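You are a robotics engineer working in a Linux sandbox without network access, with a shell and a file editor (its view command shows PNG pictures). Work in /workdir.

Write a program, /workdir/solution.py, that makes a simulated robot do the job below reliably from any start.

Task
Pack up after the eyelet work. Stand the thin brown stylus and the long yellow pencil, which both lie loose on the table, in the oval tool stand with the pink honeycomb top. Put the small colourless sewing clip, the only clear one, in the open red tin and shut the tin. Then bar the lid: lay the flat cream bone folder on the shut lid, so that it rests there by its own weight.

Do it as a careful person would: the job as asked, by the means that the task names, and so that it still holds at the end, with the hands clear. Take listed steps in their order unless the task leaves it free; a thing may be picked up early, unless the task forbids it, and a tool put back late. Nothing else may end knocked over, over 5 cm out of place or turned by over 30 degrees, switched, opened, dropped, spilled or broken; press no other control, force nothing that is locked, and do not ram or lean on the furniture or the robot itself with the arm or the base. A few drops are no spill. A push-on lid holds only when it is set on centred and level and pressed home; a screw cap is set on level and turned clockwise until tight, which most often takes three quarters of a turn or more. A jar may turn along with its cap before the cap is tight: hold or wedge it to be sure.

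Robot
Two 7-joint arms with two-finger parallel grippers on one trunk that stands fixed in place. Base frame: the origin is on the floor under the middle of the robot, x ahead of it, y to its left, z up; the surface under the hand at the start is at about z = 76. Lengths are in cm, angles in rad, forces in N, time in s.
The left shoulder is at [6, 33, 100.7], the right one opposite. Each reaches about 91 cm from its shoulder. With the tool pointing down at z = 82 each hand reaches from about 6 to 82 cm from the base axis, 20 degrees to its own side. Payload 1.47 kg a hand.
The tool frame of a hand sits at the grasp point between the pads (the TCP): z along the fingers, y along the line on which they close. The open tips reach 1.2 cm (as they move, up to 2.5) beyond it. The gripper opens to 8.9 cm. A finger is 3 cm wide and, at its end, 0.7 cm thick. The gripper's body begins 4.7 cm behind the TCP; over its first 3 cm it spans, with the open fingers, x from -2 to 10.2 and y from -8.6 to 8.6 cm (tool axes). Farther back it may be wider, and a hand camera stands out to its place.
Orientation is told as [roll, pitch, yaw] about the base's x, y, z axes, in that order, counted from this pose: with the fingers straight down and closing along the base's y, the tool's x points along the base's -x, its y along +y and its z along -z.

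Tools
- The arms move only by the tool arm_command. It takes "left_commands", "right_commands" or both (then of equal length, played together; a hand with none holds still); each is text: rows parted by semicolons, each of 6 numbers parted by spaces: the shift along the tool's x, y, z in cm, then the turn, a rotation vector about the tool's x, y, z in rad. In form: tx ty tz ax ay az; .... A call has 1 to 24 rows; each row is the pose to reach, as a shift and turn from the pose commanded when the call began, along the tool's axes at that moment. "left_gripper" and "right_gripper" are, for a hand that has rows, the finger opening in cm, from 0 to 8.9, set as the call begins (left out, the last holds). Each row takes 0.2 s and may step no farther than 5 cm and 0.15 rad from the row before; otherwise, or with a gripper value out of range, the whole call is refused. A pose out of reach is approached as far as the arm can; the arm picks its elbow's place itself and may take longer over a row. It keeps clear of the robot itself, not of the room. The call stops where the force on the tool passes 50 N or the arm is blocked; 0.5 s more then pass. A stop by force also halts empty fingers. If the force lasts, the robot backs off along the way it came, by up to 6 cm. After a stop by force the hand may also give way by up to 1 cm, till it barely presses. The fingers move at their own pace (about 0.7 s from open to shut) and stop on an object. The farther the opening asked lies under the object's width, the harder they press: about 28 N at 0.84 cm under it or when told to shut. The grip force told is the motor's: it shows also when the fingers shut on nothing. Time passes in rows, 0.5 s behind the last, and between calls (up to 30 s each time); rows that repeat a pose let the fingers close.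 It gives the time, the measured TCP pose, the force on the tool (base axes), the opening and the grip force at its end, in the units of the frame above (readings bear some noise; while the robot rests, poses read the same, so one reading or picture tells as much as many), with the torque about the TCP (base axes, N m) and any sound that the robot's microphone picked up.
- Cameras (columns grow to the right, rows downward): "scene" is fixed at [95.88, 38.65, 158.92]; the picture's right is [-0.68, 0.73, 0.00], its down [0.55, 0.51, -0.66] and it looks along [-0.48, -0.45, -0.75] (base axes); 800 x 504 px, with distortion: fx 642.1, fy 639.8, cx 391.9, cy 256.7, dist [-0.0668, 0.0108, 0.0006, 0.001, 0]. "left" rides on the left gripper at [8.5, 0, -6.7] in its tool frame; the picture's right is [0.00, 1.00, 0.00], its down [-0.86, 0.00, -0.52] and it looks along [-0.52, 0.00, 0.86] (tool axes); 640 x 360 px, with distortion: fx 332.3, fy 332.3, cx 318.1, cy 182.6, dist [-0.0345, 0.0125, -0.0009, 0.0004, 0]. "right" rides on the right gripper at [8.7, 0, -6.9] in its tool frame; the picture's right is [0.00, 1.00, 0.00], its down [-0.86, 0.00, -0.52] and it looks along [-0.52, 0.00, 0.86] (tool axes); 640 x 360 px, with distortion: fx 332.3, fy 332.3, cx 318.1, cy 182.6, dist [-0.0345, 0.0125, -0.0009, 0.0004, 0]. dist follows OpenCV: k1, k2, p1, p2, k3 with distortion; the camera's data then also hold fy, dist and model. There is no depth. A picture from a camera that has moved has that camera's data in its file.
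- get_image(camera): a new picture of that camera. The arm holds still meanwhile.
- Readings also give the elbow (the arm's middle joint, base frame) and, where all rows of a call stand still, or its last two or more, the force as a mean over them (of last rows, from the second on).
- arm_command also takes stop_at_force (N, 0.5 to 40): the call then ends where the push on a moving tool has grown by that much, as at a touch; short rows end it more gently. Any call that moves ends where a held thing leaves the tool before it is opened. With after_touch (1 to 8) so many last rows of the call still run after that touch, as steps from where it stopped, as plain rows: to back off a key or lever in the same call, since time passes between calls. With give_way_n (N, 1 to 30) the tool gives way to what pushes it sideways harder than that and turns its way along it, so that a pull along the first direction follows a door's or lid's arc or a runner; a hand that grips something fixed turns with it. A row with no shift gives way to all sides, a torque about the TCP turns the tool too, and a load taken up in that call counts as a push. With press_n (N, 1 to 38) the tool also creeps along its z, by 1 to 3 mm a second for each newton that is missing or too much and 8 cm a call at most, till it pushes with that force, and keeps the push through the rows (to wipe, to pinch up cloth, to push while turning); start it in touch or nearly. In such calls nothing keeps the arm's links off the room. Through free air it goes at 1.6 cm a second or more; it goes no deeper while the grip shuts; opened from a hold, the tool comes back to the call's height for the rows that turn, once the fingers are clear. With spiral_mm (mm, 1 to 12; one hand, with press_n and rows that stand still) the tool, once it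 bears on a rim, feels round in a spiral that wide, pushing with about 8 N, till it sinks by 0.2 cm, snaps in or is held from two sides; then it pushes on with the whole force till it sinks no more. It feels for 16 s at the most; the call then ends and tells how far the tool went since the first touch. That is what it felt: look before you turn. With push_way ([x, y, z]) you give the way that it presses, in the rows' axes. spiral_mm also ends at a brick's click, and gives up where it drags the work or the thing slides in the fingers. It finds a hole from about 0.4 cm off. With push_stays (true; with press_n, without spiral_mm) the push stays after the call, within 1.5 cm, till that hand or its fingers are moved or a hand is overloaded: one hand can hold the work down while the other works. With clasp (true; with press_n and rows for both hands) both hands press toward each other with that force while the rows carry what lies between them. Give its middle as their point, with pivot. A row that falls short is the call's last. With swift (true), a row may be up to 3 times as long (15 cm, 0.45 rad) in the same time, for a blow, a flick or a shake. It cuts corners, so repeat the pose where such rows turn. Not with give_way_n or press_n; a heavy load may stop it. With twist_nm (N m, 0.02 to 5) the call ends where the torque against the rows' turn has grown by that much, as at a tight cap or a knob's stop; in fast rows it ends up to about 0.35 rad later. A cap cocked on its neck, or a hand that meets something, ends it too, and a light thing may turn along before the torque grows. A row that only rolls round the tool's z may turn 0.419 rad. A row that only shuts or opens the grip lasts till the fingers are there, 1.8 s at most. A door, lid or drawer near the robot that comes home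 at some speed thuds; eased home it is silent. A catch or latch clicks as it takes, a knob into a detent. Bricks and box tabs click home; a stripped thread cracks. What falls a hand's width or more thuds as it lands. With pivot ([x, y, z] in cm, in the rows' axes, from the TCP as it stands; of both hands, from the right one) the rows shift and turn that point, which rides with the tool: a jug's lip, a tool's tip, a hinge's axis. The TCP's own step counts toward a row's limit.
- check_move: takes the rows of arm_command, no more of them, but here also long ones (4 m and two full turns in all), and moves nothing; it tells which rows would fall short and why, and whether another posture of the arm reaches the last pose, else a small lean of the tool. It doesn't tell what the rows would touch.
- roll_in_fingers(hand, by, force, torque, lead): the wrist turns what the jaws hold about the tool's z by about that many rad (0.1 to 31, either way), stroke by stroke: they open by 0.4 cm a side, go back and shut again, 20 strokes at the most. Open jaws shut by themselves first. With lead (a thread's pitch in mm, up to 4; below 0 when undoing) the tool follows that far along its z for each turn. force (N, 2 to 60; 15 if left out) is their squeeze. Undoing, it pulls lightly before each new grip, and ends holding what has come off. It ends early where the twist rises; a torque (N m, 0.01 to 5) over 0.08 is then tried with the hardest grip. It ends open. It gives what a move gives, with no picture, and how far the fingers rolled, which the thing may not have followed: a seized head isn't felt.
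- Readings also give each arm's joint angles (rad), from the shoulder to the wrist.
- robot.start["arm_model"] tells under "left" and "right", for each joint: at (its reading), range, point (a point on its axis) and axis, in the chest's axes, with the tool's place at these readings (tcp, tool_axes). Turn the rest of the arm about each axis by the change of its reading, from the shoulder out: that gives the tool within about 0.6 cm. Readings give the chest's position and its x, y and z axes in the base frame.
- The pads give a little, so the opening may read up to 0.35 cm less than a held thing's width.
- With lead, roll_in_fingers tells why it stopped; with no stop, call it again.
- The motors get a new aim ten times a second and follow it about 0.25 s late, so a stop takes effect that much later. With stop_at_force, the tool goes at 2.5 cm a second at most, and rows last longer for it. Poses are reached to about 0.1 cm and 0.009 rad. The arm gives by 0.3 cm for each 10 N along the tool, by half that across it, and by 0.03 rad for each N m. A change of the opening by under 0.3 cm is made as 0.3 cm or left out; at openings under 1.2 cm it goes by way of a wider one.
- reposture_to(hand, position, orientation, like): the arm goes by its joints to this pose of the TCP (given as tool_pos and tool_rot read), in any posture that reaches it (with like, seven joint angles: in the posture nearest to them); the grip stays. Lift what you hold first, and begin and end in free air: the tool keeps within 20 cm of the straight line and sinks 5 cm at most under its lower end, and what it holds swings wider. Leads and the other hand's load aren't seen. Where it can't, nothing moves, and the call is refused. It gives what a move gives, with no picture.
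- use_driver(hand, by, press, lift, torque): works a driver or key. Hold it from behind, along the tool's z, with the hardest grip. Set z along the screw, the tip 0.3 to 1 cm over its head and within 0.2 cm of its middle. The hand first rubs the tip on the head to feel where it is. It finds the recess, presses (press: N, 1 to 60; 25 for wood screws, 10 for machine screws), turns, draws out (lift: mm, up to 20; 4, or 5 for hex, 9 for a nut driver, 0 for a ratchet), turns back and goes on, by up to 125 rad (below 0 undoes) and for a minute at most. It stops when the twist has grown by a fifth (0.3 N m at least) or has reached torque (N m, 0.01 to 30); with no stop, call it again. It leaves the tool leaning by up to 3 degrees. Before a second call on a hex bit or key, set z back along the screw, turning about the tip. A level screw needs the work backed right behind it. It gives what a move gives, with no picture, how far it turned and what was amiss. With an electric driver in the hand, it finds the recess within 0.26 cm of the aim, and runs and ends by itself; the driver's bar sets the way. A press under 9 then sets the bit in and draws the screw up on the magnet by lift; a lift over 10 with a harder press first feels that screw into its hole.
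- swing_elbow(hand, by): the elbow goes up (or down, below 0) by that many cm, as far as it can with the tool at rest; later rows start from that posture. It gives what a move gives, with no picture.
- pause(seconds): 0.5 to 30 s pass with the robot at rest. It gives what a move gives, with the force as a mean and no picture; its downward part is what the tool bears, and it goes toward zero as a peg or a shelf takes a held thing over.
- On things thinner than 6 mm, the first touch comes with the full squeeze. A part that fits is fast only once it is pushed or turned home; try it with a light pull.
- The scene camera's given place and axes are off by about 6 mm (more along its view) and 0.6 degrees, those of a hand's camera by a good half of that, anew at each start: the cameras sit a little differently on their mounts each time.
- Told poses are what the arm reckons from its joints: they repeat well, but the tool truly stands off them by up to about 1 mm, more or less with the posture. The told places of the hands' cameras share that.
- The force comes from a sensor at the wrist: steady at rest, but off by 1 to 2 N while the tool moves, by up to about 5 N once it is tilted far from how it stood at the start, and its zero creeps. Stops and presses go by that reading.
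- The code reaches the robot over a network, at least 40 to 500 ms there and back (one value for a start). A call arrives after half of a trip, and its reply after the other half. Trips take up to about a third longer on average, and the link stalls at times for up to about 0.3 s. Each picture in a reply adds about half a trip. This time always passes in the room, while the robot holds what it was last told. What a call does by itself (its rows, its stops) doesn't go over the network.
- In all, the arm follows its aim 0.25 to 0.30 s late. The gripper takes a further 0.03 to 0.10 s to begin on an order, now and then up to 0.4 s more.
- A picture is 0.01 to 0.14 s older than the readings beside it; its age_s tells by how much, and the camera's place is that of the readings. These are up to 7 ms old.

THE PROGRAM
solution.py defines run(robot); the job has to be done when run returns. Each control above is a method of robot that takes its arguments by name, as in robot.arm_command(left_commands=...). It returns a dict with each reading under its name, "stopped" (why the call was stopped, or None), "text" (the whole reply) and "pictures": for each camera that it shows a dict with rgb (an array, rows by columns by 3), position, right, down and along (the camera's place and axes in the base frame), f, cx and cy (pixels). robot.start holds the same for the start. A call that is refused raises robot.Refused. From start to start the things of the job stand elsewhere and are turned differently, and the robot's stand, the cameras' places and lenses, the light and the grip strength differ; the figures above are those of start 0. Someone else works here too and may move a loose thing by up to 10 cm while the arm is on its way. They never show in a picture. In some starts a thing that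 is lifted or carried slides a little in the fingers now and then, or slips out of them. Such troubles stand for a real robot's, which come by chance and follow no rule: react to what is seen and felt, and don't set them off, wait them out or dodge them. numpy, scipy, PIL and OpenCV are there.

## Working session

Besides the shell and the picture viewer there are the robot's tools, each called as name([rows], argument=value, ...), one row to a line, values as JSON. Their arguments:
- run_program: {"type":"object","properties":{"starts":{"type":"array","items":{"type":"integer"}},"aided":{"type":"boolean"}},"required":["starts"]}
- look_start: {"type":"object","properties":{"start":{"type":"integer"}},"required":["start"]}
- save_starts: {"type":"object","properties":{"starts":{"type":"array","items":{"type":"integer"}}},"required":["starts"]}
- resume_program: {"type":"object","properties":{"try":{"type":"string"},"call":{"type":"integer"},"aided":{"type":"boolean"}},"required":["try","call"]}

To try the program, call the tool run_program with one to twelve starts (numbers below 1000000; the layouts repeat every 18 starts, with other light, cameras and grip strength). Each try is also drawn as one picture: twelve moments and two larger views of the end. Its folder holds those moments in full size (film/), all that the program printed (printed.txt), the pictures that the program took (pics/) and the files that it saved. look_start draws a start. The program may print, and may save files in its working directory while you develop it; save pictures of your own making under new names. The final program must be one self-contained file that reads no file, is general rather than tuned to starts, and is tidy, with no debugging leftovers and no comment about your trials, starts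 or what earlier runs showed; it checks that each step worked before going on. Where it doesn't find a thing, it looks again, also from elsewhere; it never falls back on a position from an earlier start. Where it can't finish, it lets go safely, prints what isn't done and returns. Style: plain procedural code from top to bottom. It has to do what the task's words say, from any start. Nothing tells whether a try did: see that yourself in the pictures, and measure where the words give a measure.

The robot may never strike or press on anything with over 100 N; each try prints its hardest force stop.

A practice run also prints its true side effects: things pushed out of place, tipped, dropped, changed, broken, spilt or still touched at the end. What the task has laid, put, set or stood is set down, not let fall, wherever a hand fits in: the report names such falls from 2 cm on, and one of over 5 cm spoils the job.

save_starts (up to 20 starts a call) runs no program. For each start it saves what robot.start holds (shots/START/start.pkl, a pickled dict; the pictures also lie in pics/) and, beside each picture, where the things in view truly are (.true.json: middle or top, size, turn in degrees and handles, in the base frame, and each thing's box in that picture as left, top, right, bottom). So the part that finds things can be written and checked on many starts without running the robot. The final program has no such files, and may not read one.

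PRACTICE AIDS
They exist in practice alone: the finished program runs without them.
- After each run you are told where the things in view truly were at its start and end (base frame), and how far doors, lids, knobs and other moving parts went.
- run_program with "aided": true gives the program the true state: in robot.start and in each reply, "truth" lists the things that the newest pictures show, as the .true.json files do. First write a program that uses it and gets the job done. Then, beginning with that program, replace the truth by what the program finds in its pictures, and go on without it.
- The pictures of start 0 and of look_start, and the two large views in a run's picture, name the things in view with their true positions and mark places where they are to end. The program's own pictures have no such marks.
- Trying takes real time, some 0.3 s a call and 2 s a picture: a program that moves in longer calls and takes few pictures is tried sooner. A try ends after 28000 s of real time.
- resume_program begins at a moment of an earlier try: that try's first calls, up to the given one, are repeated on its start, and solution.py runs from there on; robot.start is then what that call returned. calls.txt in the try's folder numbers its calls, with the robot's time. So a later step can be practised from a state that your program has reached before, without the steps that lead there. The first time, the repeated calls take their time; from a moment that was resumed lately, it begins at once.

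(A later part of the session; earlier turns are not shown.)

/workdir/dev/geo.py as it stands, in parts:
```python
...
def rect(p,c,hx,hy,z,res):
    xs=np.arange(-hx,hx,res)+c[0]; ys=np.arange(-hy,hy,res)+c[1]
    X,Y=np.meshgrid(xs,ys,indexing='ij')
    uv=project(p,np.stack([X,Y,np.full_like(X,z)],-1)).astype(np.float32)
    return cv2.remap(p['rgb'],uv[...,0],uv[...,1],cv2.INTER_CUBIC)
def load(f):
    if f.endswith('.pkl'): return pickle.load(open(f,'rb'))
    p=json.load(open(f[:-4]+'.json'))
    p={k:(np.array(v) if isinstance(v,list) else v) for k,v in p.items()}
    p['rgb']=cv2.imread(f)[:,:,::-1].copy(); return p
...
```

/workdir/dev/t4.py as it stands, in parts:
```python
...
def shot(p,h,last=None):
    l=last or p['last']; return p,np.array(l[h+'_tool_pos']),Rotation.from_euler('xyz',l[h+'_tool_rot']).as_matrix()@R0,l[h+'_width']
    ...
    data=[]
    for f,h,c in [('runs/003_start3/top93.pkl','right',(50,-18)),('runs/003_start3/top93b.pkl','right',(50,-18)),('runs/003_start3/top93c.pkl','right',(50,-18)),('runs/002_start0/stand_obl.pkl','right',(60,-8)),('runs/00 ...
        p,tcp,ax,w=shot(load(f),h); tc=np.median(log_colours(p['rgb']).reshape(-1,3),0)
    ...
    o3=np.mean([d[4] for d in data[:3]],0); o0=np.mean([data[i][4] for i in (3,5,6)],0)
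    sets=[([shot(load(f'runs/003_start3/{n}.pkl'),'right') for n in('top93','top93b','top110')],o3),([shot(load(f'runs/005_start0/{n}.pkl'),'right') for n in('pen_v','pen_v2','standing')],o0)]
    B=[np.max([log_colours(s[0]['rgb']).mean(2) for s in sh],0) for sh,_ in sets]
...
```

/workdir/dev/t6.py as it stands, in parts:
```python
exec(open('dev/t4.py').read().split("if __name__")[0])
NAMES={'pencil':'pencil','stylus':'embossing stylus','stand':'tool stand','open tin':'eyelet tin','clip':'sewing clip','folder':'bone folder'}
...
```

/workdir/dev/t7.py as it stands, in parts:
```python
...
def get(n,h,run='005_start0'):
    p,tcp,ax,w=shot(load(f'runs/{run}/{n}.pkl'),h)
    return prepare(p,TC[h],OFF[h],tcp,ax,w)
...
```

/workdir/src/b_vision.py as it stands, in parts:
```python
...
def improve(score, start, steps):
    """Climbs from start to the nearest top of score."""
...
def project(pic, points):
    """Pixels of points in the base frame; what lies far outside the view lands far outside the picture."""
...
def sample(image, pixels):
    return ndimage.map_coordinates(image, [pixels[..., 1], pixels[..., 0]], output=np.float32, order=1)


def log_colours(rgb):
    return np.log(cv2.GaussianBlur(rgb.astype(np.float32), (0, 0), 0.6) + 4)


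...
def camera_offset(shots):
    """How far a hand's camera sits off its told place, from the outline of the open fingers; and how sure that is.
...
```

View /workdir/dev/m0.png

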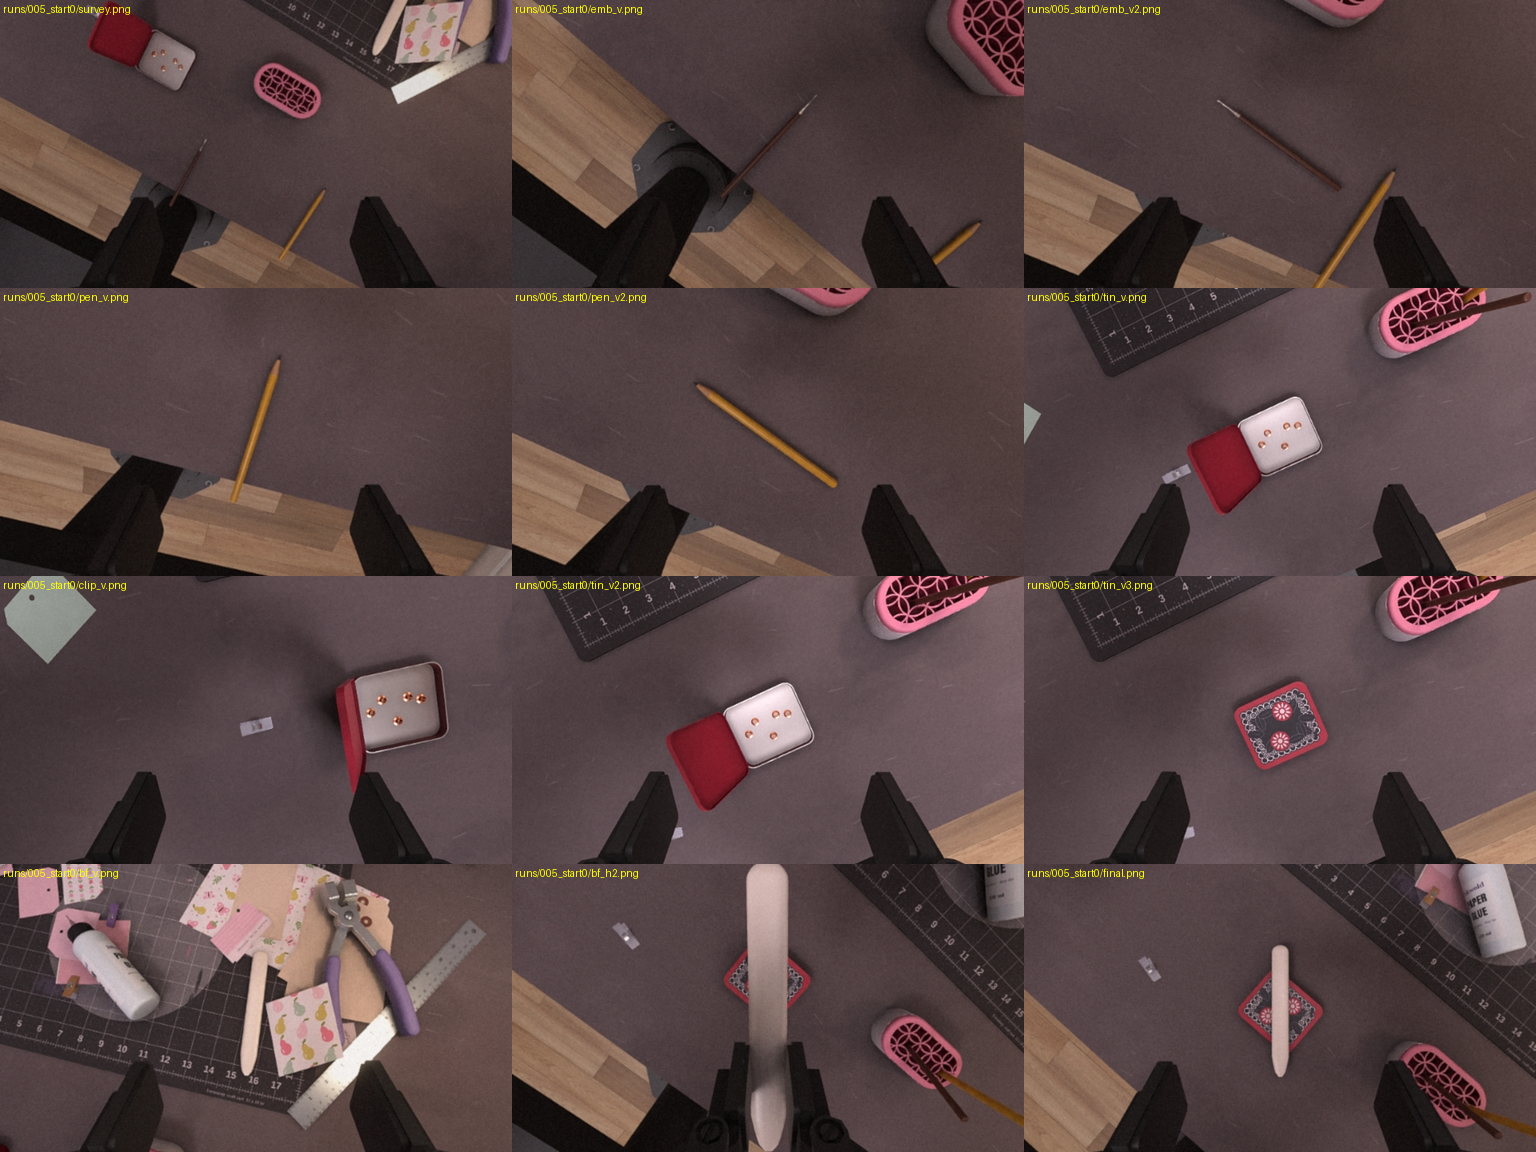

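```bash
cd /workdir; cut -c1-260 runs/005_start0/printed.txt | sed -n 1,140p | grep -v "^left_\|^right_\|^chest" | cut -c1-250 | head -120
```

```text
mv left [ 35.  38. 100.] 0.00 0.00 err [0.02 0.04 0.02] 0.005  F [0.1, -0.2, 0.0] w 8.88 0.0 J [-0.047, -0.637, -0.101, 2.503, -0.061, 1.276, -0.108] t 6.5 []
{'stopped': None, 'text': 'right hand would fall short: row 2 (row 2: the arm is stretched; short by 37.6 cm and 0.0 rad; no clear posture reaches the last pose from here)', 'right hand would fall short': 'row 2 (row 2: the arm is stretched; short by
{'stopped': None, 'text': 'every row is in reach', 'every row is in reach': '', 'truth': [{'name': 'pencil', 'centre': [42.5, -21.8, 76.4], 'size': [0.7, 0.7, 15.0], 'yaw': -90.0, 'tilt': 90, 'foot_top_z': [76.0, 76.7]}, {'name': 'tool stand', 'centr
mv right [ 51.406  -7.201 107.9  ] 0.52 0.38 err [-0.026  0.031  0.03 ] 0.010  F [-0.5, -0.3, -0.9] w 8.88 0.1 J [0.565, -0.143, -0.042, 2.004, -0.017, 0.906, 0.005] t 13.6 []
mv right [40.488 -1.369 90.218] 0.74 0.32 err [ 0.002 -0.021 -0.008] 0.004  F [-0.2, 0.1, -0.6] w 8.88 0.1 J [0.661, -0.098, 0.08, 2.468, 0.019, 0.45, -0.016] t 17.2 []
mv right [41.   -0.9  79.52] 0.00 0.00 err [0.01 0.09 0.02] 0.004  F [0.0, 0.0, -0.2] w 2.35 0.0 J [0.691, 0.291, 0.052, 2.22, -0.028, 0.628, 0.764] t 21.4 []
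mv right [41.   -0.9  78.02] 0.00 0.00 err [0.01 0.07 0.5 ] 0.004 stopped in row 7 (right hand): the force on the tool changed by as muc F [-0.2, -0.1, 0.6] w 2.35 0.2 J [0.691, 0.314, 0.052, 2.224, -0.031, 0.602, 0.768] t 23.5 []
grip right 0 0.55 26.6 None
mv right [41.   -0.83 80.02] -0.00 0.00 err [-0.05 -0.08  0.03] 0.002  F [0.0, 0.0, -0.4] w 0.55 26.3 J [0.688, 0.276, 0.056, 2.222, -0.028, 0.641, 0.764] t 26.0 []
mv right [ 47. -12.  80.] 1.40 0.00 err [ 0.01  0.05 -0.06] 0.004  F [-0.3, -0.1, -0.1] w 0.55 26.4 J [0.293, 0.25, 0.18, 2.269, -0.075, 0.632, -0.874] t 29.0 []
mv right [ 47. -12.  78.] 1.40 -0.00 err [ 0.08 -0.03  0.51] 0.004 stopped in row 8 (right hand): the force on the tool changed by as muc F [-0.1, -0.3, -0.2] w 0.55 26.7 J [0.297, 0.284, 0.175, 2.272, -0.087, 0.593, -0.866] t 31.3 []
grip right 2.4 2.4 0.1 None
mv right [ 46.25  -12.384  88.291] 0.47 0.30 err [-0.09   0.064  0.079] 0.006  F [-0.5, 0.1, -0.5] w 8.88 0.1 J [0.202, -0.105, 0.278, 2.522, 0.065, 0.422, -0.051] t 38.0 []
[('pencil', [42.5, -21.8, 76.4], -90.0, 90, None), ('tool stan', [60.0, -8.0, 77.7], -90.0, 0, None), ('embossing', [47.1, -12.1, 76.3], -10.0, 90, None)]
mv right [ 46.637 -14.782  79.843] 1.40 0.79 err [-0.017 -0.048 -0.063] 0.004  F [-1.1, -0.5, -0.4] w 2.35 0.2 J [0.384, 0.223, -0.216, 2.443, 1.424, 0.784, -2.445] t 42.3 []
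mv right [ 46.637 -14.782  78.343] 1.40 0.79 err [-0.017 -0.018  0.497] 0.005 stopped in row 6 (right hand): the force on the tool changed by as muc F [-1.3, -0.5, 0.2] w 2.35 0.1 J [0.38, 0.251, -0.211, 2.436, 1.45, 0.782, -2.475] t 44.3 []
grip right 0 0.55 26.4 None
tip [4.776 0.034 8.309]
mv right [ 46.61 -14.8   81.83] 1.40 0.78 err [-0.1   0.03 -0.05] 0.005  F [-0.8, 0.0, -0.9] w 0.55 27.3 J [0.389, 0.154, -0.216, 2.464, 1.368, 0.771, -2.379] t 46.7 []
mv right [ 46.61  -14.8    88.253] 3.14 -0.79 err [ 0.11  -0.08   0.067] 0.009  F [-0.5, -1.0, -1.2] w 0.55 26.8 J [0.571, -0.145, -0.145, 2.613, -1.801, 0.325, -1.026] t 51.3 []
mv right [52.221 -5.824 86.253] 3.14 -0.79 err [-0.091  0.184 -0.083] 0.009  F [-0.9, -1.0, -1.4] w 0.55 27.0 J [0.639, 0.183, -0.058, 2.297, -1.644, 0.393, -1.051] t 52.9 []
mv right [52.221 -5.824 84.253] 3.14 -0.78 err [-0.051  0.004  1.077] 0.003 stopped in row 7 (right hand): the force on the tool changed by as muc F [-0.7, -1.1, -0.9] w 0.55 27.0 J [0.637, 0.202, -0.058, 2.293, -1.693, 0.391, -1.0] t 55.0 []
tip touch [54.683 -5.781 76.081]
[('pencil', [42.5, -21.8, 76.4], -90.0, 90, None), ('tool stan', [60.0, -8.0, 77.7], -90.0, 0, None), ('embossing', [54.8, -5.8, 82.5], 80.0, 0, None)]
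mv right [52.221 -5.824 89.553] 3.14 -0.79 err [-0.011 -0.056 -0.013] 0.001  F [-0.7, -1.0, -1.3] w 0.55 26.5 J [0.627, 0.098, -0.051, 2.32, -1.504, 0.393, -1.211] t 56.5 []
mv right [57.221 -5.824 89.553] 3.14 -0.79 err [ 0.069  0.034 -0.003] 0.001  F [-0.5, -0.8, -1.0] w 0.55 26.8 J [0.581, 0.218, -0.073, 2.173, -1.471, 0.34, -1.293] t 58.0 []
mv right [57.221 -5.824 89.253] 3.14 -0.79 err [-0.121  0.004 -0.013] 0.003  F [-0.7, -1.0, -0.9] w 0.55 26.5 J [0.585, 0.22, -0.075, 2.176, -1.487, 0.342, -1.272] t 59.0 []
[('pencil', [42.5, -21.8, 76.4], -90.0, 90, None), ('tool stan', [60.0, -8.0, 77.7], -90.0, 0, None), ('embossing', [59.7, -5.8, 86.4], 80.0, 0, None)]
mv right [57.221 -5.824 85.053] 3.14 -0.79 err [0.139 0.034 0.677] 0.002 stopped in row 17 (right hand): the force on the tool changed by as mu F [-0.7, -0.8, -0.8] w 0.55 27.0 J [0.588, 0.307, -0.082, 2.145, -1.644, 0.333, -1.101] t 63.5 []
tip in [59.892 -5.753 76.487]
grip right 2.0 2.0 0.1 None
mv right [51.171 -5.862 87.834] 3.14 -0.79 err [-0.031  0.142 -0.034] 0.005  F [-0.7, -0.7, -1.2] w 2.0 0.0 J [0.637, 0.117, -0.038, 2.337, -1.583, 0.41, -1.103] t 66.5 []
[('pencil', [42.5, -21.8, 76.4], -90.0, 90, None), ('tool stan', [60.0, -8.0, 77.7], -90.0, 0, None), ('embossing', [58.9, -6.3, 82.8], 78.0, 10, None)]
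mv right [48.14 -5.72 95.8 ] 3.14 -0.79 err [-0.01 -0.07  0.08] 0.001  F [-0.8, -1.1, -1.5] w 2.0 0.0 J [0.665, -0.143, 0.0, 2.429, -1.21, 0.489, -1.466] t 68.3 []
mv right [ 43.945 -21.357  90.154] 0.30 0.17 err [-0.025 -0.043  0.006] 0.005  F [-0.4, -0.1, -0.6] w 8.88 0.2 J [0.415, -0.267, -0.119, 2.567, -0.054, 0.674, 0.044] t 75.8 []
mv right [ 42.5  -21.8   79.52] 0.00 0.00 err [ 0.   -0.15 -0.03] 0.008  F [0.0, 0.0, 0.0] w 2.48 0.1 J [0.374, 0.044, -0.079, 2.564, 0.005, 0.538, 0.284] t 79.1 []
mv right [ 42.5  -21.8   78.02] 0.00 0.00 err [0.01 0.07 0.52] 0.007 stopped in row 6 (right hand): the force on the tool changed by as muc F [-0.1, 0.0, 0.0] w 2.48 0.0 J [0.375, 0.073, -0.073, 2.567, 0.01, 0.503, 0.286] t 81.1 []
grip right 0 0.72 28.4 None
mv right [ 42.51 -21.74  80.03] -0.00 -0.00 err [-0.1  -0.01 -0.05] 0.001  F [-0.2, -0.1, -0.3] w 0.72 27.9 J [0.375, 0.028, -0.075, 2.564, 0.002, 0.55, 0.3] t 83.7 []
mv right [ 47. -12.  80.] 1.40 0.00 err [0.   0.04 0.04] 0.007  F [0.0, -0.4, -0.1] w 0.72 28.0 J [0.356, 0.243, 0.117, 2.274, -0.04, 0.625, -0.902] t 86.7 []
mv right [ 47. -12.  78.] 1.40 0.01 err [ 0.06 -0.02  0.54] 0.001 stopped in row 9 (right hand): the force on the tool changed by as muc F [-0.2, -0.2, 0.1] w 0.72 27.9 J [0.356, 0.279, 0.113, 2.279, -0.049, 0.585, -0.897] t 89.2 []
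grip right 2.4 2.4 0.0 None
mv right [ 46.25  -12.384  88.291] 0.47 0.30 err [ 0.01  -0.016  0.009] 0.004  F [-0.1, -0.4, -0.5] w 8.88 0.0 J [0.26, -0.101, 0.216, 2.524, 0.047, 0.419, -0.038] t 96.0 []
[('pencil', [47.1, -12.0, 76.4], -10.0, 90, None), ('tool stan', [60.0, -8.0, 77.7], -90.0, 0, None), ('embossing', [58.9, -6.3, 82.8], 78.0, 10, None)]
mv right [ 46.807 -13.696  79.843] 1.40 0.79 err [ 0.033  0.076 -0.003] 0.005  F [-1.2, -0.4, -0.8] w 2.35 0.0 J [0.447, 0.234, -0.25, 2.429, 1.45, 0.782, -2.443] t 100.4 []
mv right [ 46.807 -13.696  78.343] 1.40 0.79 err [0.003 0.016 0.507] 0.003 stopped in row 6 (right hand): the force on the tool changed by as muc F [-1.2, -0.3, -0.1] w 2.35 0.1 J [0.442, 0.264, -0.246, 2.424, 1.477, 0.784, -2.475] t 102.3 []
grip right 0 0.72 27.9 None
tip [4.832 0.101 8.306]
mv right [ 46.72 -13.75  81.86] 1.40 0.78 err [-0.06  0.01 -0.06] 0.000  F [-1.2, -0.3, -0.8] w 0.72 27.6 J [0.447, 0.168, -0.253, 2.45, 1.389, 0.777, -2.375] t 105.0 []
mv right [ 46.72 -13.75  88.29] 3.14 -0.79 err [0.12 0.   0.04] 0.007  F [-0.5, -1.0, -1.3] w 0.72 27.6 J [0.667, -0.127, -0.213, 2.595, -1.747, 0.337, -1.065] t 109.6 []
mv right [ 52.264 -11.381  86.29 ] 3.14 -0.78 err [ 0.046 -0.029 -0.03 ] 0.007  F [-0.4, -1.0, -1.5] w 0.72 27.5 J [0.658, 0.112, -0.213, 2.381, -1.803, 0.307, -0.984] t 110.7 []
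mv right [ 52.264 -11.381  84.29 ] 3.14 -0.78 err [0.016 0.071 0.96 ] 0.005 stopped in row 7 (right hand): the force on the tool changed by as muc F [-0.9, -0.7, -0.8] w 0.72 28.0 J [0.656, 0.14, -0.206, 2.37, -1.857, 0.311, -0.922] t 112.9 []
tip touch [ 54.733 -11.262  75.959]
[('pencil', [54.8, -11.4, 83.5], 89.0, 1, None), ('tool stan', [60.0, -8.0, 77.7], -90.0, 0, None), ('embossing', [58.9, -6.3, 82.8], 78.0, 10, None)]
mv right [ 52.264 -11.381  89.59 ] 3.14 -0.79 err [-0.064 -0.149 -0.04 ] 0.007  F [-0.8, -1.0, -1.2] w 0.72 27.6 J [0.648, 0.019, -0.213, 2.41, -1.637, 0.298, -1.173] t 114.5 []
mv right [ 57.264 -11.381  89.59 ] 3.14 -0.78 err [0.036 0.101 0.01 ] 0.007  F [-0.5, -0.8, -1.1] w 0.72 28.1 J [0.609, 0.155, -0.229, 2.253, -1.573, 0.244, -1.271] t 116.0 []
mv right [ 57.264 -11.381  89.29 ] 3.14 -0.79 err [-0.034 -0.019  0.01 ] 0.007  F [-0.7, -0.9, -1.2] w 0.72 28.2 J [0.606, 0.159, -0.234, 2.253, -1.611, 0.232, -1.225] t 116.9 []
[('pencil', [59.7, -11.4, 87.5], 89.0, 1, None), ('tool stan', [60.0, -8.0, 77.7], -90.0, 0, None), ('embossing', [58.9, -6.3, 82.8], 78.0, 10, None)]
mv right [ 57.264 -11.381  85.09 ] 3.14 -0.78 err [0.056 0.031 0.56 ] 0.004 stopped in row 17 (right hand): the force on the tool changed by as mu F [-0.1, -0.3, -0.7] w 0.72 27.4 J [0.602, 0.253, -0.22, 2.215, -1.812, 0.241, -1.005] t 121.5 []
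tip in [ 59.782 -11.285  76.361]
grip right 2.0 2.0 0.1 None
mv right [ 51.187 -11.369  87.74 ] 3.14 -0.79 err [-0.017 -0.031  0.04 ] 0.004  F [-0.5, -1.0, -1.2] w 2.0 0.2 J [0.646, 0.04, -0.187, 2.428, -1.735, 0.321, -1.058] t 124.4 []
[('pencil', [60.2, -11.4, 83.9], 90.0, 5, None), ('tool stan', [60.0, -8.0, 77.7], -90.0, 0, None), ('embossing', [58.9, -6.3, 82.8], 77.0, 11, None)]
mv right [ 48.17 -11.4   95.78] 3.14 -0.79 err [-0.01  0.03 -0.04] 0.006  F [-0.7, -1.0, -1.0] w 2.0 0.1 J [0.681, -0.253, -0.159, 2.545, -1.274, 0.408, -1.527] t 126.4 []
mv right [57.212 -9.291 97.831] 0.43 0.51 err [ 0.088 -0.079 -0.091] 0.005  F [-0.4, -0.5, -0.8] w 8.88 0.0 J [0.63, 0.016, -0.199, 2.204, 0.014, 0.407, -0.012] t 133.7 []
[('pencil', [60.2, -11.4, 83.9], 90.0, 5, None), ('tool stan', [60.0, -8.0, 77.7], -90.0, 0, None), ('embossing', [58.9, -6.3, 82.8], 77.0, 11, None)]
mv right [ 35. -38. 100.] 0.00 0.00 err [ 0.01 -0.06  0.09] 0.007  F [0.4, 0.1, 0.1] w 8.88 0.2 J [0.346, -0.696, -0.407, 2.491, -0.267, 1.319, 0.093] t 137.2 []
mv left [53.357 10.771 94.029] -0.44 0.44 err [-0.017 -0.031  0.021] 0.003  F [0.2, -0.3, 0.6] w 8.88 0.1 J [0.229, -0.033, 0.211, 2.328, 0.016, 0.414, -0.007] t 141.2 []
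mv left [54.155 22.406 88.174] -0.22 0.39 err [ 0.005 -0.066  0.046] 0.006  F [-0.1, 0.1, 0.6] w 8.88 0.0 J [0.113, 0.005, 0.103, 2.459, -0.009, 0.286, 0.005] t 145.4 []
mv left [56.   22.   79.52] 1.57 0.00 err [ 0.   -0.02  0.08] 0.006  F [0.2, -0.3, -0.1] w 2.55 0.0 J [0.206, 0.387, 0.012, 2.068, -0.012, 0.688, 1.803] t 150.9 []
mv left [56.   22.   78.02] 1.57 0.00 err [-0.02 -0.01  0.47] 0.006 stopped in row 6 (left hand): the force on the tool changed by as much F [0.0, -0.1, 0.4] w 2.55 0.0 J [0.206, 0.41, 0.012, 2.072, -0.012, 0.661, 1.801] t 153.1 []
grip left 0 1.0 28.3 None
[('sewing cl', [56.0, 22.0, 76.3], -90.0, 0, None), ('eyelet ti', [55.0, 10.0, 76.5], -90.0, 0, None), ('tin lid', [55.0, 15.4, 80.4], None, None, 115.0), ('clip jaw', [56.0, 21.8, 76.6], None, None, -0.0), ('clip jaw', [76.9, 5.2, 76.8], None, None,
mv left [55.98 21.99 87.51] 1.58 0.00 err [0.01 0.01 0.  ] 0.001 stopped in row 3 (left hand): the held thing left the tool; the comman F [0.3, 0.0, -0.2] w 0.0 22.3 J [0.209, 0.244, 0.007, 2.011, -0.005, 0.887, 1.796] t 156.3 []
mv left [54.   8.2 87.5] -1.57 0.00 err [-0.07 -0.01 -0.02] 0.002  F [0.4, 0.0, -0.3] w 0.0 22.7 J [0.058, 0.363, 0.464, 1.89, -0.199, 0.934, -0.958] t 162.8 []
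[('sewing cl', [48.9, 24.5, 76.3], -107.0, 0, None), ('eyelet ti', [55.0, 10.0, 76.5], -90.0, 0, None), ('tin lid', [55.0, 15.4, 80.4], None, None, 115.0), ('clip jaw', [48.8, 24.3, 76.6], None, None, -0.0), ('clip jaw', [76.9, 5.2, 76.8], None, None
mv left [53.5   8.3  79.25] -1.57 0.00 err [-0.01 -0.01 -0.01] 0.002  F [0.3, 0.0, 0.0] w 0.0 22.5 J [0.094, 0.496, 0.412, 1.962, -0.286, 0.742, -0.895] t 164.5 []
grip left 1.7 1.68 0.0 None
mv left [53.49  8.31 85.24] -1.57 0.00 err [-0.03  0.02 -0.1 ] 0.000  F [0.3, -0.3, -0.5] w 1.68 0.1 J [0.063, 0.384, 0.454, 1.934, -0.216, 0.871, -0.941] t 166.8 []
[('sewing cl', [48.9, 24.5, 76.3], -107.0, 0, None), ('eyelet ti', [54.9, 10.0, 76.5], -90.0, 0, None), ('tin lid', [55.0, 15.4, 80.4], None, None, 115.0), ('clip jaw', [48.8, 24.3, 76.6], None, None, -0.0), ('clip jaw', [76.9, 5.2, 76.8], None, None
mv left [53.156 10.866 92.042] -0.44 0.44 err [ 0.024 -0.006 -0.012] 0.004  F [0.3, 0.3, -0.5] w 8.88 0.0 J [-0.012, -0.003, 0.45, 2.361, 0.01, 0.347, -0.012] t 172.2 []
mv left [55.    19.62  92.742] 0.00 0.00 err [-0.11  -0.02   0.058] 0.010  F [-0.1, -0.4, -0.1] w 0.0 23.0 J [-0.07, 0.169, 0.358, 1.962, -0.075, 1.021, 0.332] t 174.5 []
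mv left [55.    19.62  84.742] 0.01 0.00 err [ 0.14  -0.    -0.072] 0.005  F [0.2, -0.5, -0.2] w 0.0 23.3 J [-0.054, 0.295, 0.333, 2.053, -0.126, 0.81, 0.361] t 175.8 []
mv left [55.    17.62  84.742] 0.01 0.00 err [-0.04   0.01   0.008] 0.007  F [0.2, -0.1, -0.4] w 0.0 23.1 J [-0.014, 0.309, 0.339, 2.033, -0.148, 0.822, 0.419] t 177.6 []
115 [('sewing cl', [48.9, 24.5, 76.3], -107.0, 0, None), ('eyelet ti', [54.9, 10.0, 76.5], -90.0, 0, None), ('tin lid', [55.0, 15.0, 80.6], None, None, 109.5), ('clip jaw', [48.8, 24.3, 76.6], None, None, -0.0), ('clip jaw', [76.9, 5.2, 76.8], None, 
mv left [55.    16.679 85.214] 0.01 0.00 err [-0.06   0.021 -0.004] 0.005  F [0.3, -0.1, -0.3] w 0.0 22.2 J [-0.009, 0.305, 0.347, 2.023, -0.133, 0.831, 0.422] t 179.4 []
105 [('sewing cl', [48.9, 24.5, 76.3], -107.0, 0, None), ('eyelet ti', [54.9, 10.0, 76.5], -90.0, 0, None), ('tin lid', [54.9, 14.6, 80.7], None, None, 102.0), ('clip jaw', [48.8, 24.3, 76.6], None, None, -0.0), ('clip jaw', [76.9, 5.2, 76.8], None, 
mv left [55.    15.67  85.516] 0.01 0.00 err [-0.01  -0.03  -0.026] 0.005  F [0.1, -0.1, -0.1] w 0.0 22.9 J [-0.031, 0.319, 0.396, 2.002, -0.157, 0.845, 0.457] t 181.1 []
95 [('sewing cl', [48.9, 24.5, 76.3], -107.0, 0, None), ('eyelet ti', [54.9, 10.0, 76.5], -90.0, 0, None), ('tin lid', [54.9, 14.0, 80.8], None, None, 93.8), ('clip jaw', [48.8, 24.3, 76.6], None, None, -0.0), ('clip jaw', [76.9, 5.2, 76.8], None, No
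mv left [55.    14.624 85.638] 0.01 0.00 err [-0.03   0.026  0.042] 0.007  F [0.2, 0.0, 0.0] w 0.0 23.2 J [-0.007, 0.328, 0.394, 1.981, -0.175, 0.862, 0.49] t 182.8 []
85 [('sewing cl', [48.9, 24.5, 76.3], -107.0, 0, None), ('eyelet ti', [54.9, 10.0, 76.5], -90.0, 0, None), ('tin lid', [54.9, 13.5, 80.8], None, None, 85.9), ('clip jaw', [48.8, 24.3, 76.6], None, None, -0.0), ('clip jaw', [76.9, 5.2, 76.8], None, No
mv left [55.    13.056 85.478] 0.01 0.00 err [ 0.04  -0.006 -0.008] 0.003  F [0.2, 0.0, -0.1] w 0.0 22.7 J [0.017, 0.353, 0.4, 1.957, -0.18, 0.864, 0.518] t 184.8 []
70 [('sewing cl', [48.9, 24.5, 76.3], -107.0, 0, None), ('eyelet ti', [54.9, 10.0, 76.5], -90.0, 0, None), ('tin lid', [54.9, 12.7, 80.7], None, None, 72.9), ('clip jaw', [48.8, 24.3, 76.6], None, None, -0.0), ('clip jaw', [76.9, 5.2, 76.8], None, No
mv left [55.    11.582 84.916] 0.01 0.00 err [ 0.     0.008 -0.006] 0.000  F [0.1, -0.2, 0.0] w 0.0 23.2 J [0.045, 0.379, 0.4, 1.939, -0.192, 0.859, 0.553] t 186.7 []
55 [('sewing cl', [48.9, 24.5, 76.3], -107.0, 0, None), ('eyelet ti', [54.9, 10.0, 76.5], -90.0, 0, None), ('tin lid', [54.9, 11.9, 80.3], None, None, 60.0), ('clip jaw', [48.8, 24.3, 76.6], None, None, -0.0), ('clip jaw', [76.9, 5.2, 76.8], None, No
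mv left [55.    10.208 83.993] 0.01 0.00 err [ 0.02   0.002 -0.023] 0.000  F [0.3, -0.2, -0.1] w 0.0 22.6 J [0.073, 0.414, 0.396, 1.92, -0.209, 0.846, 0.586] t 188.7 []
40 [('sewing cl', [48.9, 24.5, 76.3], -107.0, 0, None), ('eyelet ti', [54.9, 10.0, 76.5], -90.0, 0, None), ('tin lid', [54.9, 11.2, 79.8], None, None, 46.6), ('clip jaw', [48.8, 24.3, 76.6], None, None, -0.0), ('clip jaw', [76.9, 5.2, 76.8], None, No
mv left [55.     8.967 82.77 ] 0.01 0.00 err [-0.01  -0.027  0.04 ] 0.002  F [0.5, -0.1, -0.3] w 0.0 22.8 J [0.101, 0.45, 0.389, 1.904, -0.227, 0.829, 0.62] t 190.7 []
25 [('sewing cl', [48.9, 24.5, 76.3], -107.0, 0, None), ('eyelet ti', [54.9, 10.0, 76.5], -90.0, 0, None), ('tin lid', [54.9, 10.5, 79.1], None, None, 30.8), ('clip jaw', [48.8, 24.3, 76.6], None, None, -0.0), ('clip jaw', [76.9, 5.2, 76.8], None, No
mv left [55.     8.173 81.532] 0.01 0.00 err [ 0.03   0.037 -0.032] 0.002  F [0.2, -0.1, -0.1] w 0.0 22.9 J [0.122, 0.483, 0.38, 1.894, -0.244, 0.808, 0.641] t 192.4 []
12 [('sewing cl', [48.9, 24.5, 76.3], -107.0, 0, None), ('eyelet ti', [54.9, 10.0, 76.5], -90.0, 0, None), ('tin lid', [54.9, 10.2, 78.3], None, None, 17.3), ('clip jaw', [48.8, 24.3, 76.6], None, None, -0.0), ('clip jaw', [76.9, 5.2, 76.8], None, No
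mv left [55.   7.7 78.8] 0.01 0.00 err [0.04 0.12 0.82] 0.000 stopped in row 14 (left hand): the force on the tool changed by as muc F [0.1, 0.1, 1.1] w 0.0 22.5 J [0.14, 0.524, 0.367, 1.894, -0.262, 0.77, 0.658] t 196.6 ['heard: click']
5, 1.319, 0.093]
left joints allow a turn about the tool's z of: [4.189, -3.142]
heard: click
stopped in row 14 (left hand): the force on the tool changed by as much as was asked; the commanded pose now lies on the row's line, as far along as the tool got
mv left [55.04  7.82 84.62] 0.01 0.00 err [-0.16  0.05 -0.07] 0.002  F [0.3, 0.1, -0.4] w 0.0 22.7 J [0.122, 0.431, 0.393, 1.874, -0.211, 0.874, 0.627] t 197.7 []
mv left [53.156 10.866 92.042] -0.44 0.44 err [ 0.054 -0.086  0.078] 0.002  F [-0.2, -0.5, 0.5] w 8.88 0.1 J [0.023, -0.003, 0.419, 2.358, -0.002, 0.349, 0.005] t 201.8 []
[('sewing cl', [48.9, 24.5, 76.3], -107.0, 0, None), ('eyelet ti', [55.0, 9.9, 76.5], -90.0, 0, None), ('tin lid', [55.0, 9.9, 77.1], None, None, -0.0), ('clip jaw', [48.8, 24.3, 76.6], None, None, -0.0), ('clip jaw', [76.9, 5.2, 76.8], None, None, 2
mv left [ 35.  38. 100.] 0.00 0.00 err [-0.12 -0.02 -0.06] 0.006  F [0.2, 0.1, -0.7] w 8.88 0.1 J [-0.232, -0.637, 0.047, 2.508, 0.033, 1.274, -0.206] t 204.9 []
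mv right [ 71.574 -17.736  94.739] 0.23 0.72 err [ 0.036 -0.104  0.011] 0.000  F [-0.6, -1.0, -1.1] w 8.88 0.1 J [0.428, 0.367, -0.182, 1.967, 0.316, 0.094, -0.25] t 209.3 []
mv right [ 75.804 -16.394  80.051] 0.10 0.30 err [-0.054  0.004 -0.081] 0.004  F [0.1, -0.3, -0.5] w 3.35 0.1 J [0.463, 0.874, -0.302, 1.372, 0.291, 0.641, -0.014] t 213.0 []
mv right [ 75.804 -16.394  78.551] 0.10 0.30 err [-0.014  0.084  0.439] 0.003 stopped in row 6 (right hand): the force on the tool changed by as muc F [-0.2, -0.5, -0.4] w 3.35 0.0 J [0.459, 0.892, -0.295, 1.37, 0.293, 0.625, -0.016] t 215.2 []
grip right 0 1.85 28.2 None
[('eyelet ti', [55.0, 9.9, 76.5], -90.0, 0, None), ('tin lid', [55.0, 9.9, 77.1], None, None, -0.0), ('bone fold', [78.6, -16.1, 76.5], -174.0, 0, None), ('pear card', [77.5, -21.7, 77.6], 22.0, 22, None)]
mv right [ 75.86 -16.37  86.04] 0.10 0.30 err [-0.13 -0.02 -0.12] 0.000  F [-0.2, -0.5, -0.8] w 1.85 28.0 J [0.469, 0.784, -0.319, 1.349, 0.257, 0.752, 0.005] t 218.5 []
[('eyelet ti', [55.0, 9.9, 76.5], -90.0, 0, None), ('tin lid', [55.0, 9.9, 77.1], None, None, -0.0), ('bone fold', [78.5, -16.2, 83.4], -174.0, 0, None), ('pear card', [77.5, -21.7, 77.6], 22.0, 22, None)]
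mv right [ 75.86 -16.37  96.04] 0.10 0.30 err [ 0.   -0.04  0.08] 0.000  F [0.0, -0.3, -0.7] w 1.85 27.8 J [0.459, 0.698, -0.335, 1.196, 0.211, 0.988, 0.033] t 220.7 []
mv right [52.877  8.135 96.04 ] 0.70 0.30 err [ 0.063 -0.045  0.   ] 0.005  F [0.3, -0.6, -0.7] w 1.85 27.4 J [0.834, 0.314, -0.127, 1.761, 0.049, 0.766, -0.012] t 223.5 []
[('eyelet ti', [55.0, 9.9, 76.5], -90.0, 0, None), ('tin lid', [55.0, 9.9, 77.1], None, None, -0.0), ('bone fold', [55.1, 10.0, 93.3], -140.0, 2, None)]
```

```bash
cd /workdir; cat > dev/t8.py <<'E'
exec(open('dev/t7.py').read().split("if __name__=='__main__':\n  for n,h")[0])
from geo import rect
ims=[]
p=get('bf_v','right'); ims.append(cv2.resize(rect(p,(78.6,-16.1),9,6,76.5,0.04),(400,600)))
p=get('tin_v','left'); ims.append(cv2.resize(rect(p,(55,10),6,4,76.4,0.02),(400,600)))
for n in('emb_touch','emb_hover','pen_touch','pen_hover'):
    p=get(n,'right'); ims.append(cv2.resize(p['rgb'][60:210,295:345],(200,600),interpolation=cv2.INTER_CUBIC))
cv2.imwrite('dev/a.png',np.hstack(ims)[:,:,::-1])
E
python dev/t8.py
```

```text
(no output)
```

View /workdir/dev/a.png

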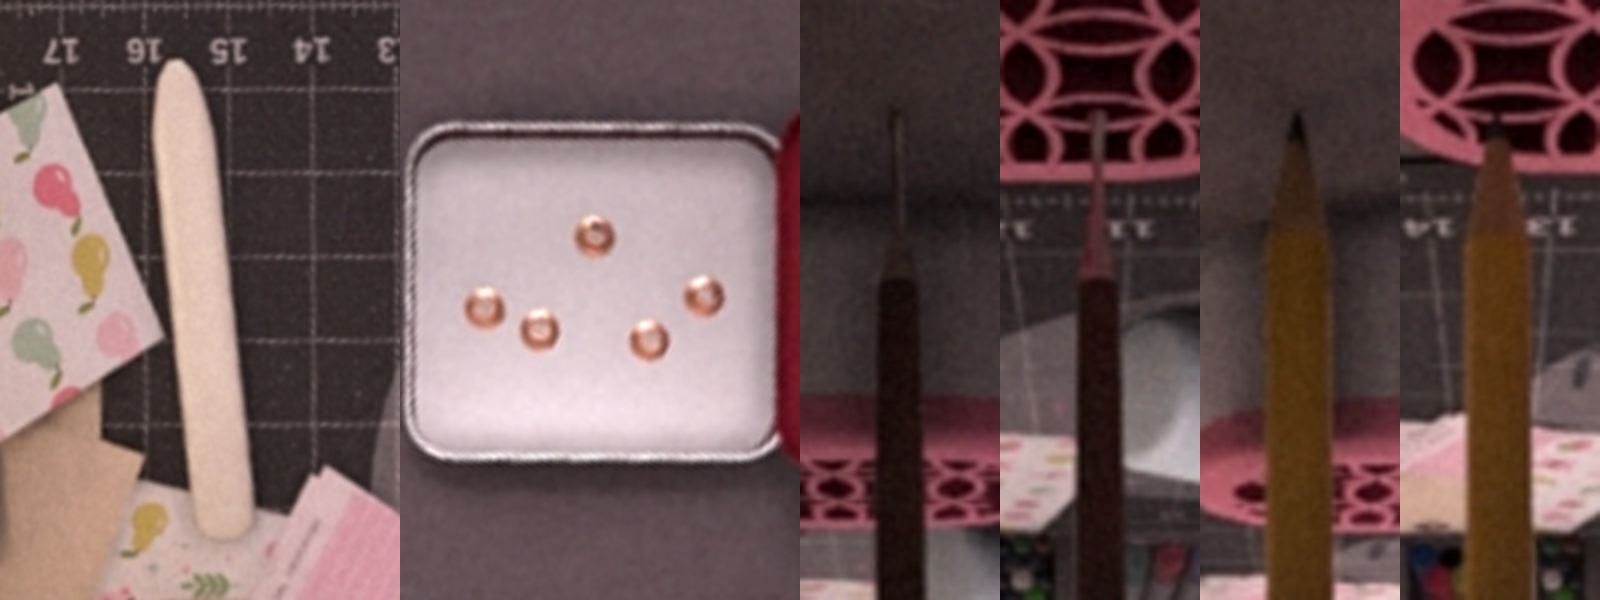

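```bash
cd /workdir; python - <<'E'
import pickle,numpy as np
st=pickle.load(open('shots/0/start.pkl','rb'))
for h in('left','right'):
    m=st['arm_model'][h]
    print(h,m)
for s in range(18):
    st=pickle.load(open(f'shots/{s}/start.pkl','rb'))
    o=[]
    for h,sd in(('left',1),('right',-1)):
        p=st[h+'_tool_pos'];J=st[h+'_joint angles'];az=np.arctan2(p[1]-33*sd,p[0]-6)
        o.append((round(az+sd*(J[4]+J[6]),2),J[6],st[h+'_tool_rot']))
    print(s,o)
E
cat > dev/t9.py <<'E'
exec(open('dev/t4.py').read().split("if __name__")[0])
def E(q):
    yo,zt,zp,xf=q
    return [((1.5,yo,-0.5),(1.5,yo,0.8)),((1.5,0.6,zt),(1.5,0.3,zt)),((0.9,0,zp),(-0.9,0,zp)),((xf,0,0.6),(xf,0,-1.0))]
sets=[([shot(load(f'runs/003_start3/{n}.pkl'),'right') for n in('top93','top93b','top110')],np.array([-0.087,-0.223,0.304]),np.array([-0.006,-0.001,0.004])),([shot(load(f'runs/005_start0/{n}.pkl'),'right') for n in('pen_v','pen_v2','standing')],np.array([0.389,-0.071,-0.537]),np.array([-0.003,-0.002,0.002]))]
B=[np.max([log_colours(s[0]['rgb']).mean(2) for s in sh],0) for sh,_,_ in sets]
def sc(q,reach):
    tot=0
    for (sh,off,rot),bright in zip(sets,B):
        raw,tcp,axes,opening=sh[-1]; edges=E(q); t=np.linspace(0,1,10)[:,None]
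        Rr=Rotation.from_rotvec(axes@rot).as_matrix(); raw=dict(raw,**{k:Rr@raw[k] for k in('right','down','along')})
        lines=[(np.array(a)+t*np.subtract(b,a)+[0,opening/2,0])*[1,side,1] for side in(-1,1) for a,b in edges]
        points=tcp+np.array(lines)@axes.T; way=np.diff(project(raw,points[:,[0,-1]]),axis=1)
        out=way[...,::-1]*[1,-1]/np.linalg.norm(way,axis=-1,keepdims=True)*np.repeat([1,-1],len(edges))[:,None,None]
        px=project(raw,points-axes@off); tot+=np.tanh((sample(bright,px+reach*out)-sample(bright,px-reach*out))/0.7).mean()
    return tot/2
q=np.array([0.76,0.9,0.9,-1.3])
for reach in(4,3,2,1,1): q,s=improve(lambda q:sc(q,reach),q,[0.1]*4); print(reach,q,s)
FINGER_EDGES=E(q.round(2)); print(FINGER_EDGES)
for sh,off,_ in sets: print(off,camera_offset(sh))
E
python dev/t9.py
```

```text
left {'at': [0.83898, -0.50946, -0.45239, 2.22093, -0.21799, 1.39155, -2.66564], 'range': [[-3.05433, 3.05433], [-2.02458, 2.05949], [-3.05433, 3.05433], [-0.05236, 3.15905], [-3.05433, 3.05433], [-1.65806, 3.10669], [-3.05433, 3.05433]], 'point': [[6.0, 33.0, 0.0], [6.0, 33.0, 0.0], [-3.55, 43.63, 25.58], [0.91, 42.1, 27.88], [32.82, 27.48, 29.19], [32.82, 27.48, 29.19], [39.56, 23.99, 19.48]], 'axis': [[0.0, 0.0, -1.0], [0.7439, 0.6683, 0.0], [0.3259, -0.3628, -0.873], [0.4141, 0.8849, -0.2132], [-0.8738, 0.4521, 0.1793], [0.4594, 0.8882, -0.0005], [0.0012, -0.0001, 1.0]], 'slides': [False, False, False, False, False, False, False], 'tcp': [39.54, 23.99, 4.5], 'tool_axes': [[-1.0, 0.0014, 0.0012], [0.0014, 1.0, 0.0001], [-0.0012, 0.0001, -1.0]]}
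right {'at': [0.8409, -0.27733, -0.17418, 1.99945, -0.048, 1.41564, -2.46109], 'range': [[-3.05433, 3.05433], [-2.02458, 2.05949], [-3.05433, 3.05433], [-0.05236, 3.15905], [-3.05433, 3.05433], [-1.65806, 3.10669], [-3.05433, 3.05433]], 'point': [[6.0, -33.0, 0.0], [6.0, -33.0, 0.0], [0.65, -38.98, 28.18], [4.65, -35.88, 29.6], [32.11, -14.12, 31.95], [32.11, -14.12, 31.95], [38.01, -9.34, 22.25]], 'axis': [[0.0, 0.0, 1.0], [-0.7453, 0.6668, 0.0], [-0.1825, -0.204, 0.9618], [-0.6228, 0.7809, 0.0475], [0.7678, 0.6217, -0.1545], [-0.6293, 0.7772, 0.0], [0.0, 0.0, -1.0]], 'slides': [False, False, False, False, False, False, False], 'tcp': [38.01, -9.34, 7.27], 'tool_axes': [[-1.0, -0.0002, 0.0], [-0.0002, 1.0, 0.0], [0.0, 0.0, -1.0]]}
0 [(np.float64(-3.15), -2.665, [0.0, 0.002, -0.002]), (np.float64(3.15), -2.461, [0.0, 0.0, 0.0])]
1 [(np.float64(-3.19), -2.7, [0.002, 0.0, 0.0]), (np.float64(3.14), -2.452, [0.0, 0.0, 0.0])]
2 [(np.float64(-3.1), -2.372, [0.0, 0.0, 0.0]), (np.float64(3.14), -2.615, [0.0, 0.0, 0.0])]
3 [(np.float64(-3.14), -2.48, [0.0, 0.0, 0.0]), (np.float64(3.16), -2.416, [0.0, -0.002, -0.002])]
4 [(np.float64(-3.07), -2.599, [0.0, 0.0, 0.0]), (np.float64(3.14), -2.47, [0.0, 0.0, 0.0])]
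5 [(np.float64(-3.09), -2.519, [0.0, 0.0, -0.002]), (np.float64(3.14), -2.539, [0.0, 0.0, -0.002])]
6 [(np.float64(-3.12), -2.375, [0.0, 0.0, 0.0]), (np.float64(3.15), -2.454, [0.0, 0.0, 0.0])]
7 [(np.float64(-3.15), -2.714, [0.0, 0.0, 0.0]), (np.float64(3.11), -2.409, [0.002, 0.0, -0.002])]
8 [(np.float64(-3.17), -2.505, [0.0, 0.0, 0.0]), (np.float64(3.14), -2.445, [0.0, 0.0, 0.0])]
9 [(np.float64(-3.17), -2.724, [0.002, 0.0, 0.0]), (np.float64(3.15), -2.473, [0.0, -0.002, 0.0])]
10 [(np.float64(-3.09), -2.374, [0.0, 0.0, 0.0]), (np.float64(3.15), -2.618, [0.0, 0.0, 0.001])]
11 [(np.float64(-3.16), -2.606, [0.0, 0.0, 0.0]), (np.float64(3.13), -2.426, [0.001, 0.0, -0.002])]
12 [(np.float64(-3.15), -2.625, [0.0, 0.002, 0.0]), (np.float64(3.18), -2.33, [-0.002, 0.002, -0.002])]
13 [(np.float64(-3.15), -2.604, [0.0, 0.0, 0.0]), (np.float64(3.17), -2.419, [-0.002, 0.0, 0.0])]
14 [(np.float64(-3.15), -2.461, [0.0, 0.0, 0.0]), (np.float64(3.19), -2.674, [0.0, -0.002, -0.002])]
15 [(np.float64(-3.14), -2.63, [0.0, 0.0, -0.002]), (np.float64(-3.26), 2.707, [0.002, -0.002, 0.0])]
16 [(np.float64(-3.16), -2.302, [0.0, 0.0, 0.0]), (np.float64(3.15), -2.59, [0.0, 0.0, -0.002])]
17 [(np.float64(-3.15), -2.457, [0.0, 0.002, -0.002]), (np.float64(3.12), -2.426, [0.0, 0.0, 0.0])]
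4 [ 0.701  0.945  1.022 -1.397] 0.8789263963699341
3 [ 0.7    0.913  0.991 -1.416] 0.8457338213920593
2 [ 0.734  0.914  0.998 -1.51 ] 0.740350604057312
1 [ 0.75   0.935  0.978 -1.422] 0.4952978789806366
1 [ 0.75   0.935  0.978 -1.422] 0.4952978789806366
[((1.5, np.float64(0.75), -0.5), (1.5, np.float64(0.75), 0.8)), ((1.5, 0.6, np.float64(0.94)), (1.5, 0.3, np.float64(0.94))), ((0.9, 0, np.float64(0.98)), (-0.9, 0, np.float64(0.98))), ((np.float64(-1.42), 0, 0.6), (np.float64(-1.42), 0, -1.0))]
[-0.087 -0.223  0.304] (array([-0.119, -0.236,  0.288]), np.float32(0.84591943))
[ 0.389 -0.071 -0.537] (array([ 0.504, -0.118, -0.591]), np.float32(0.90861285))
```

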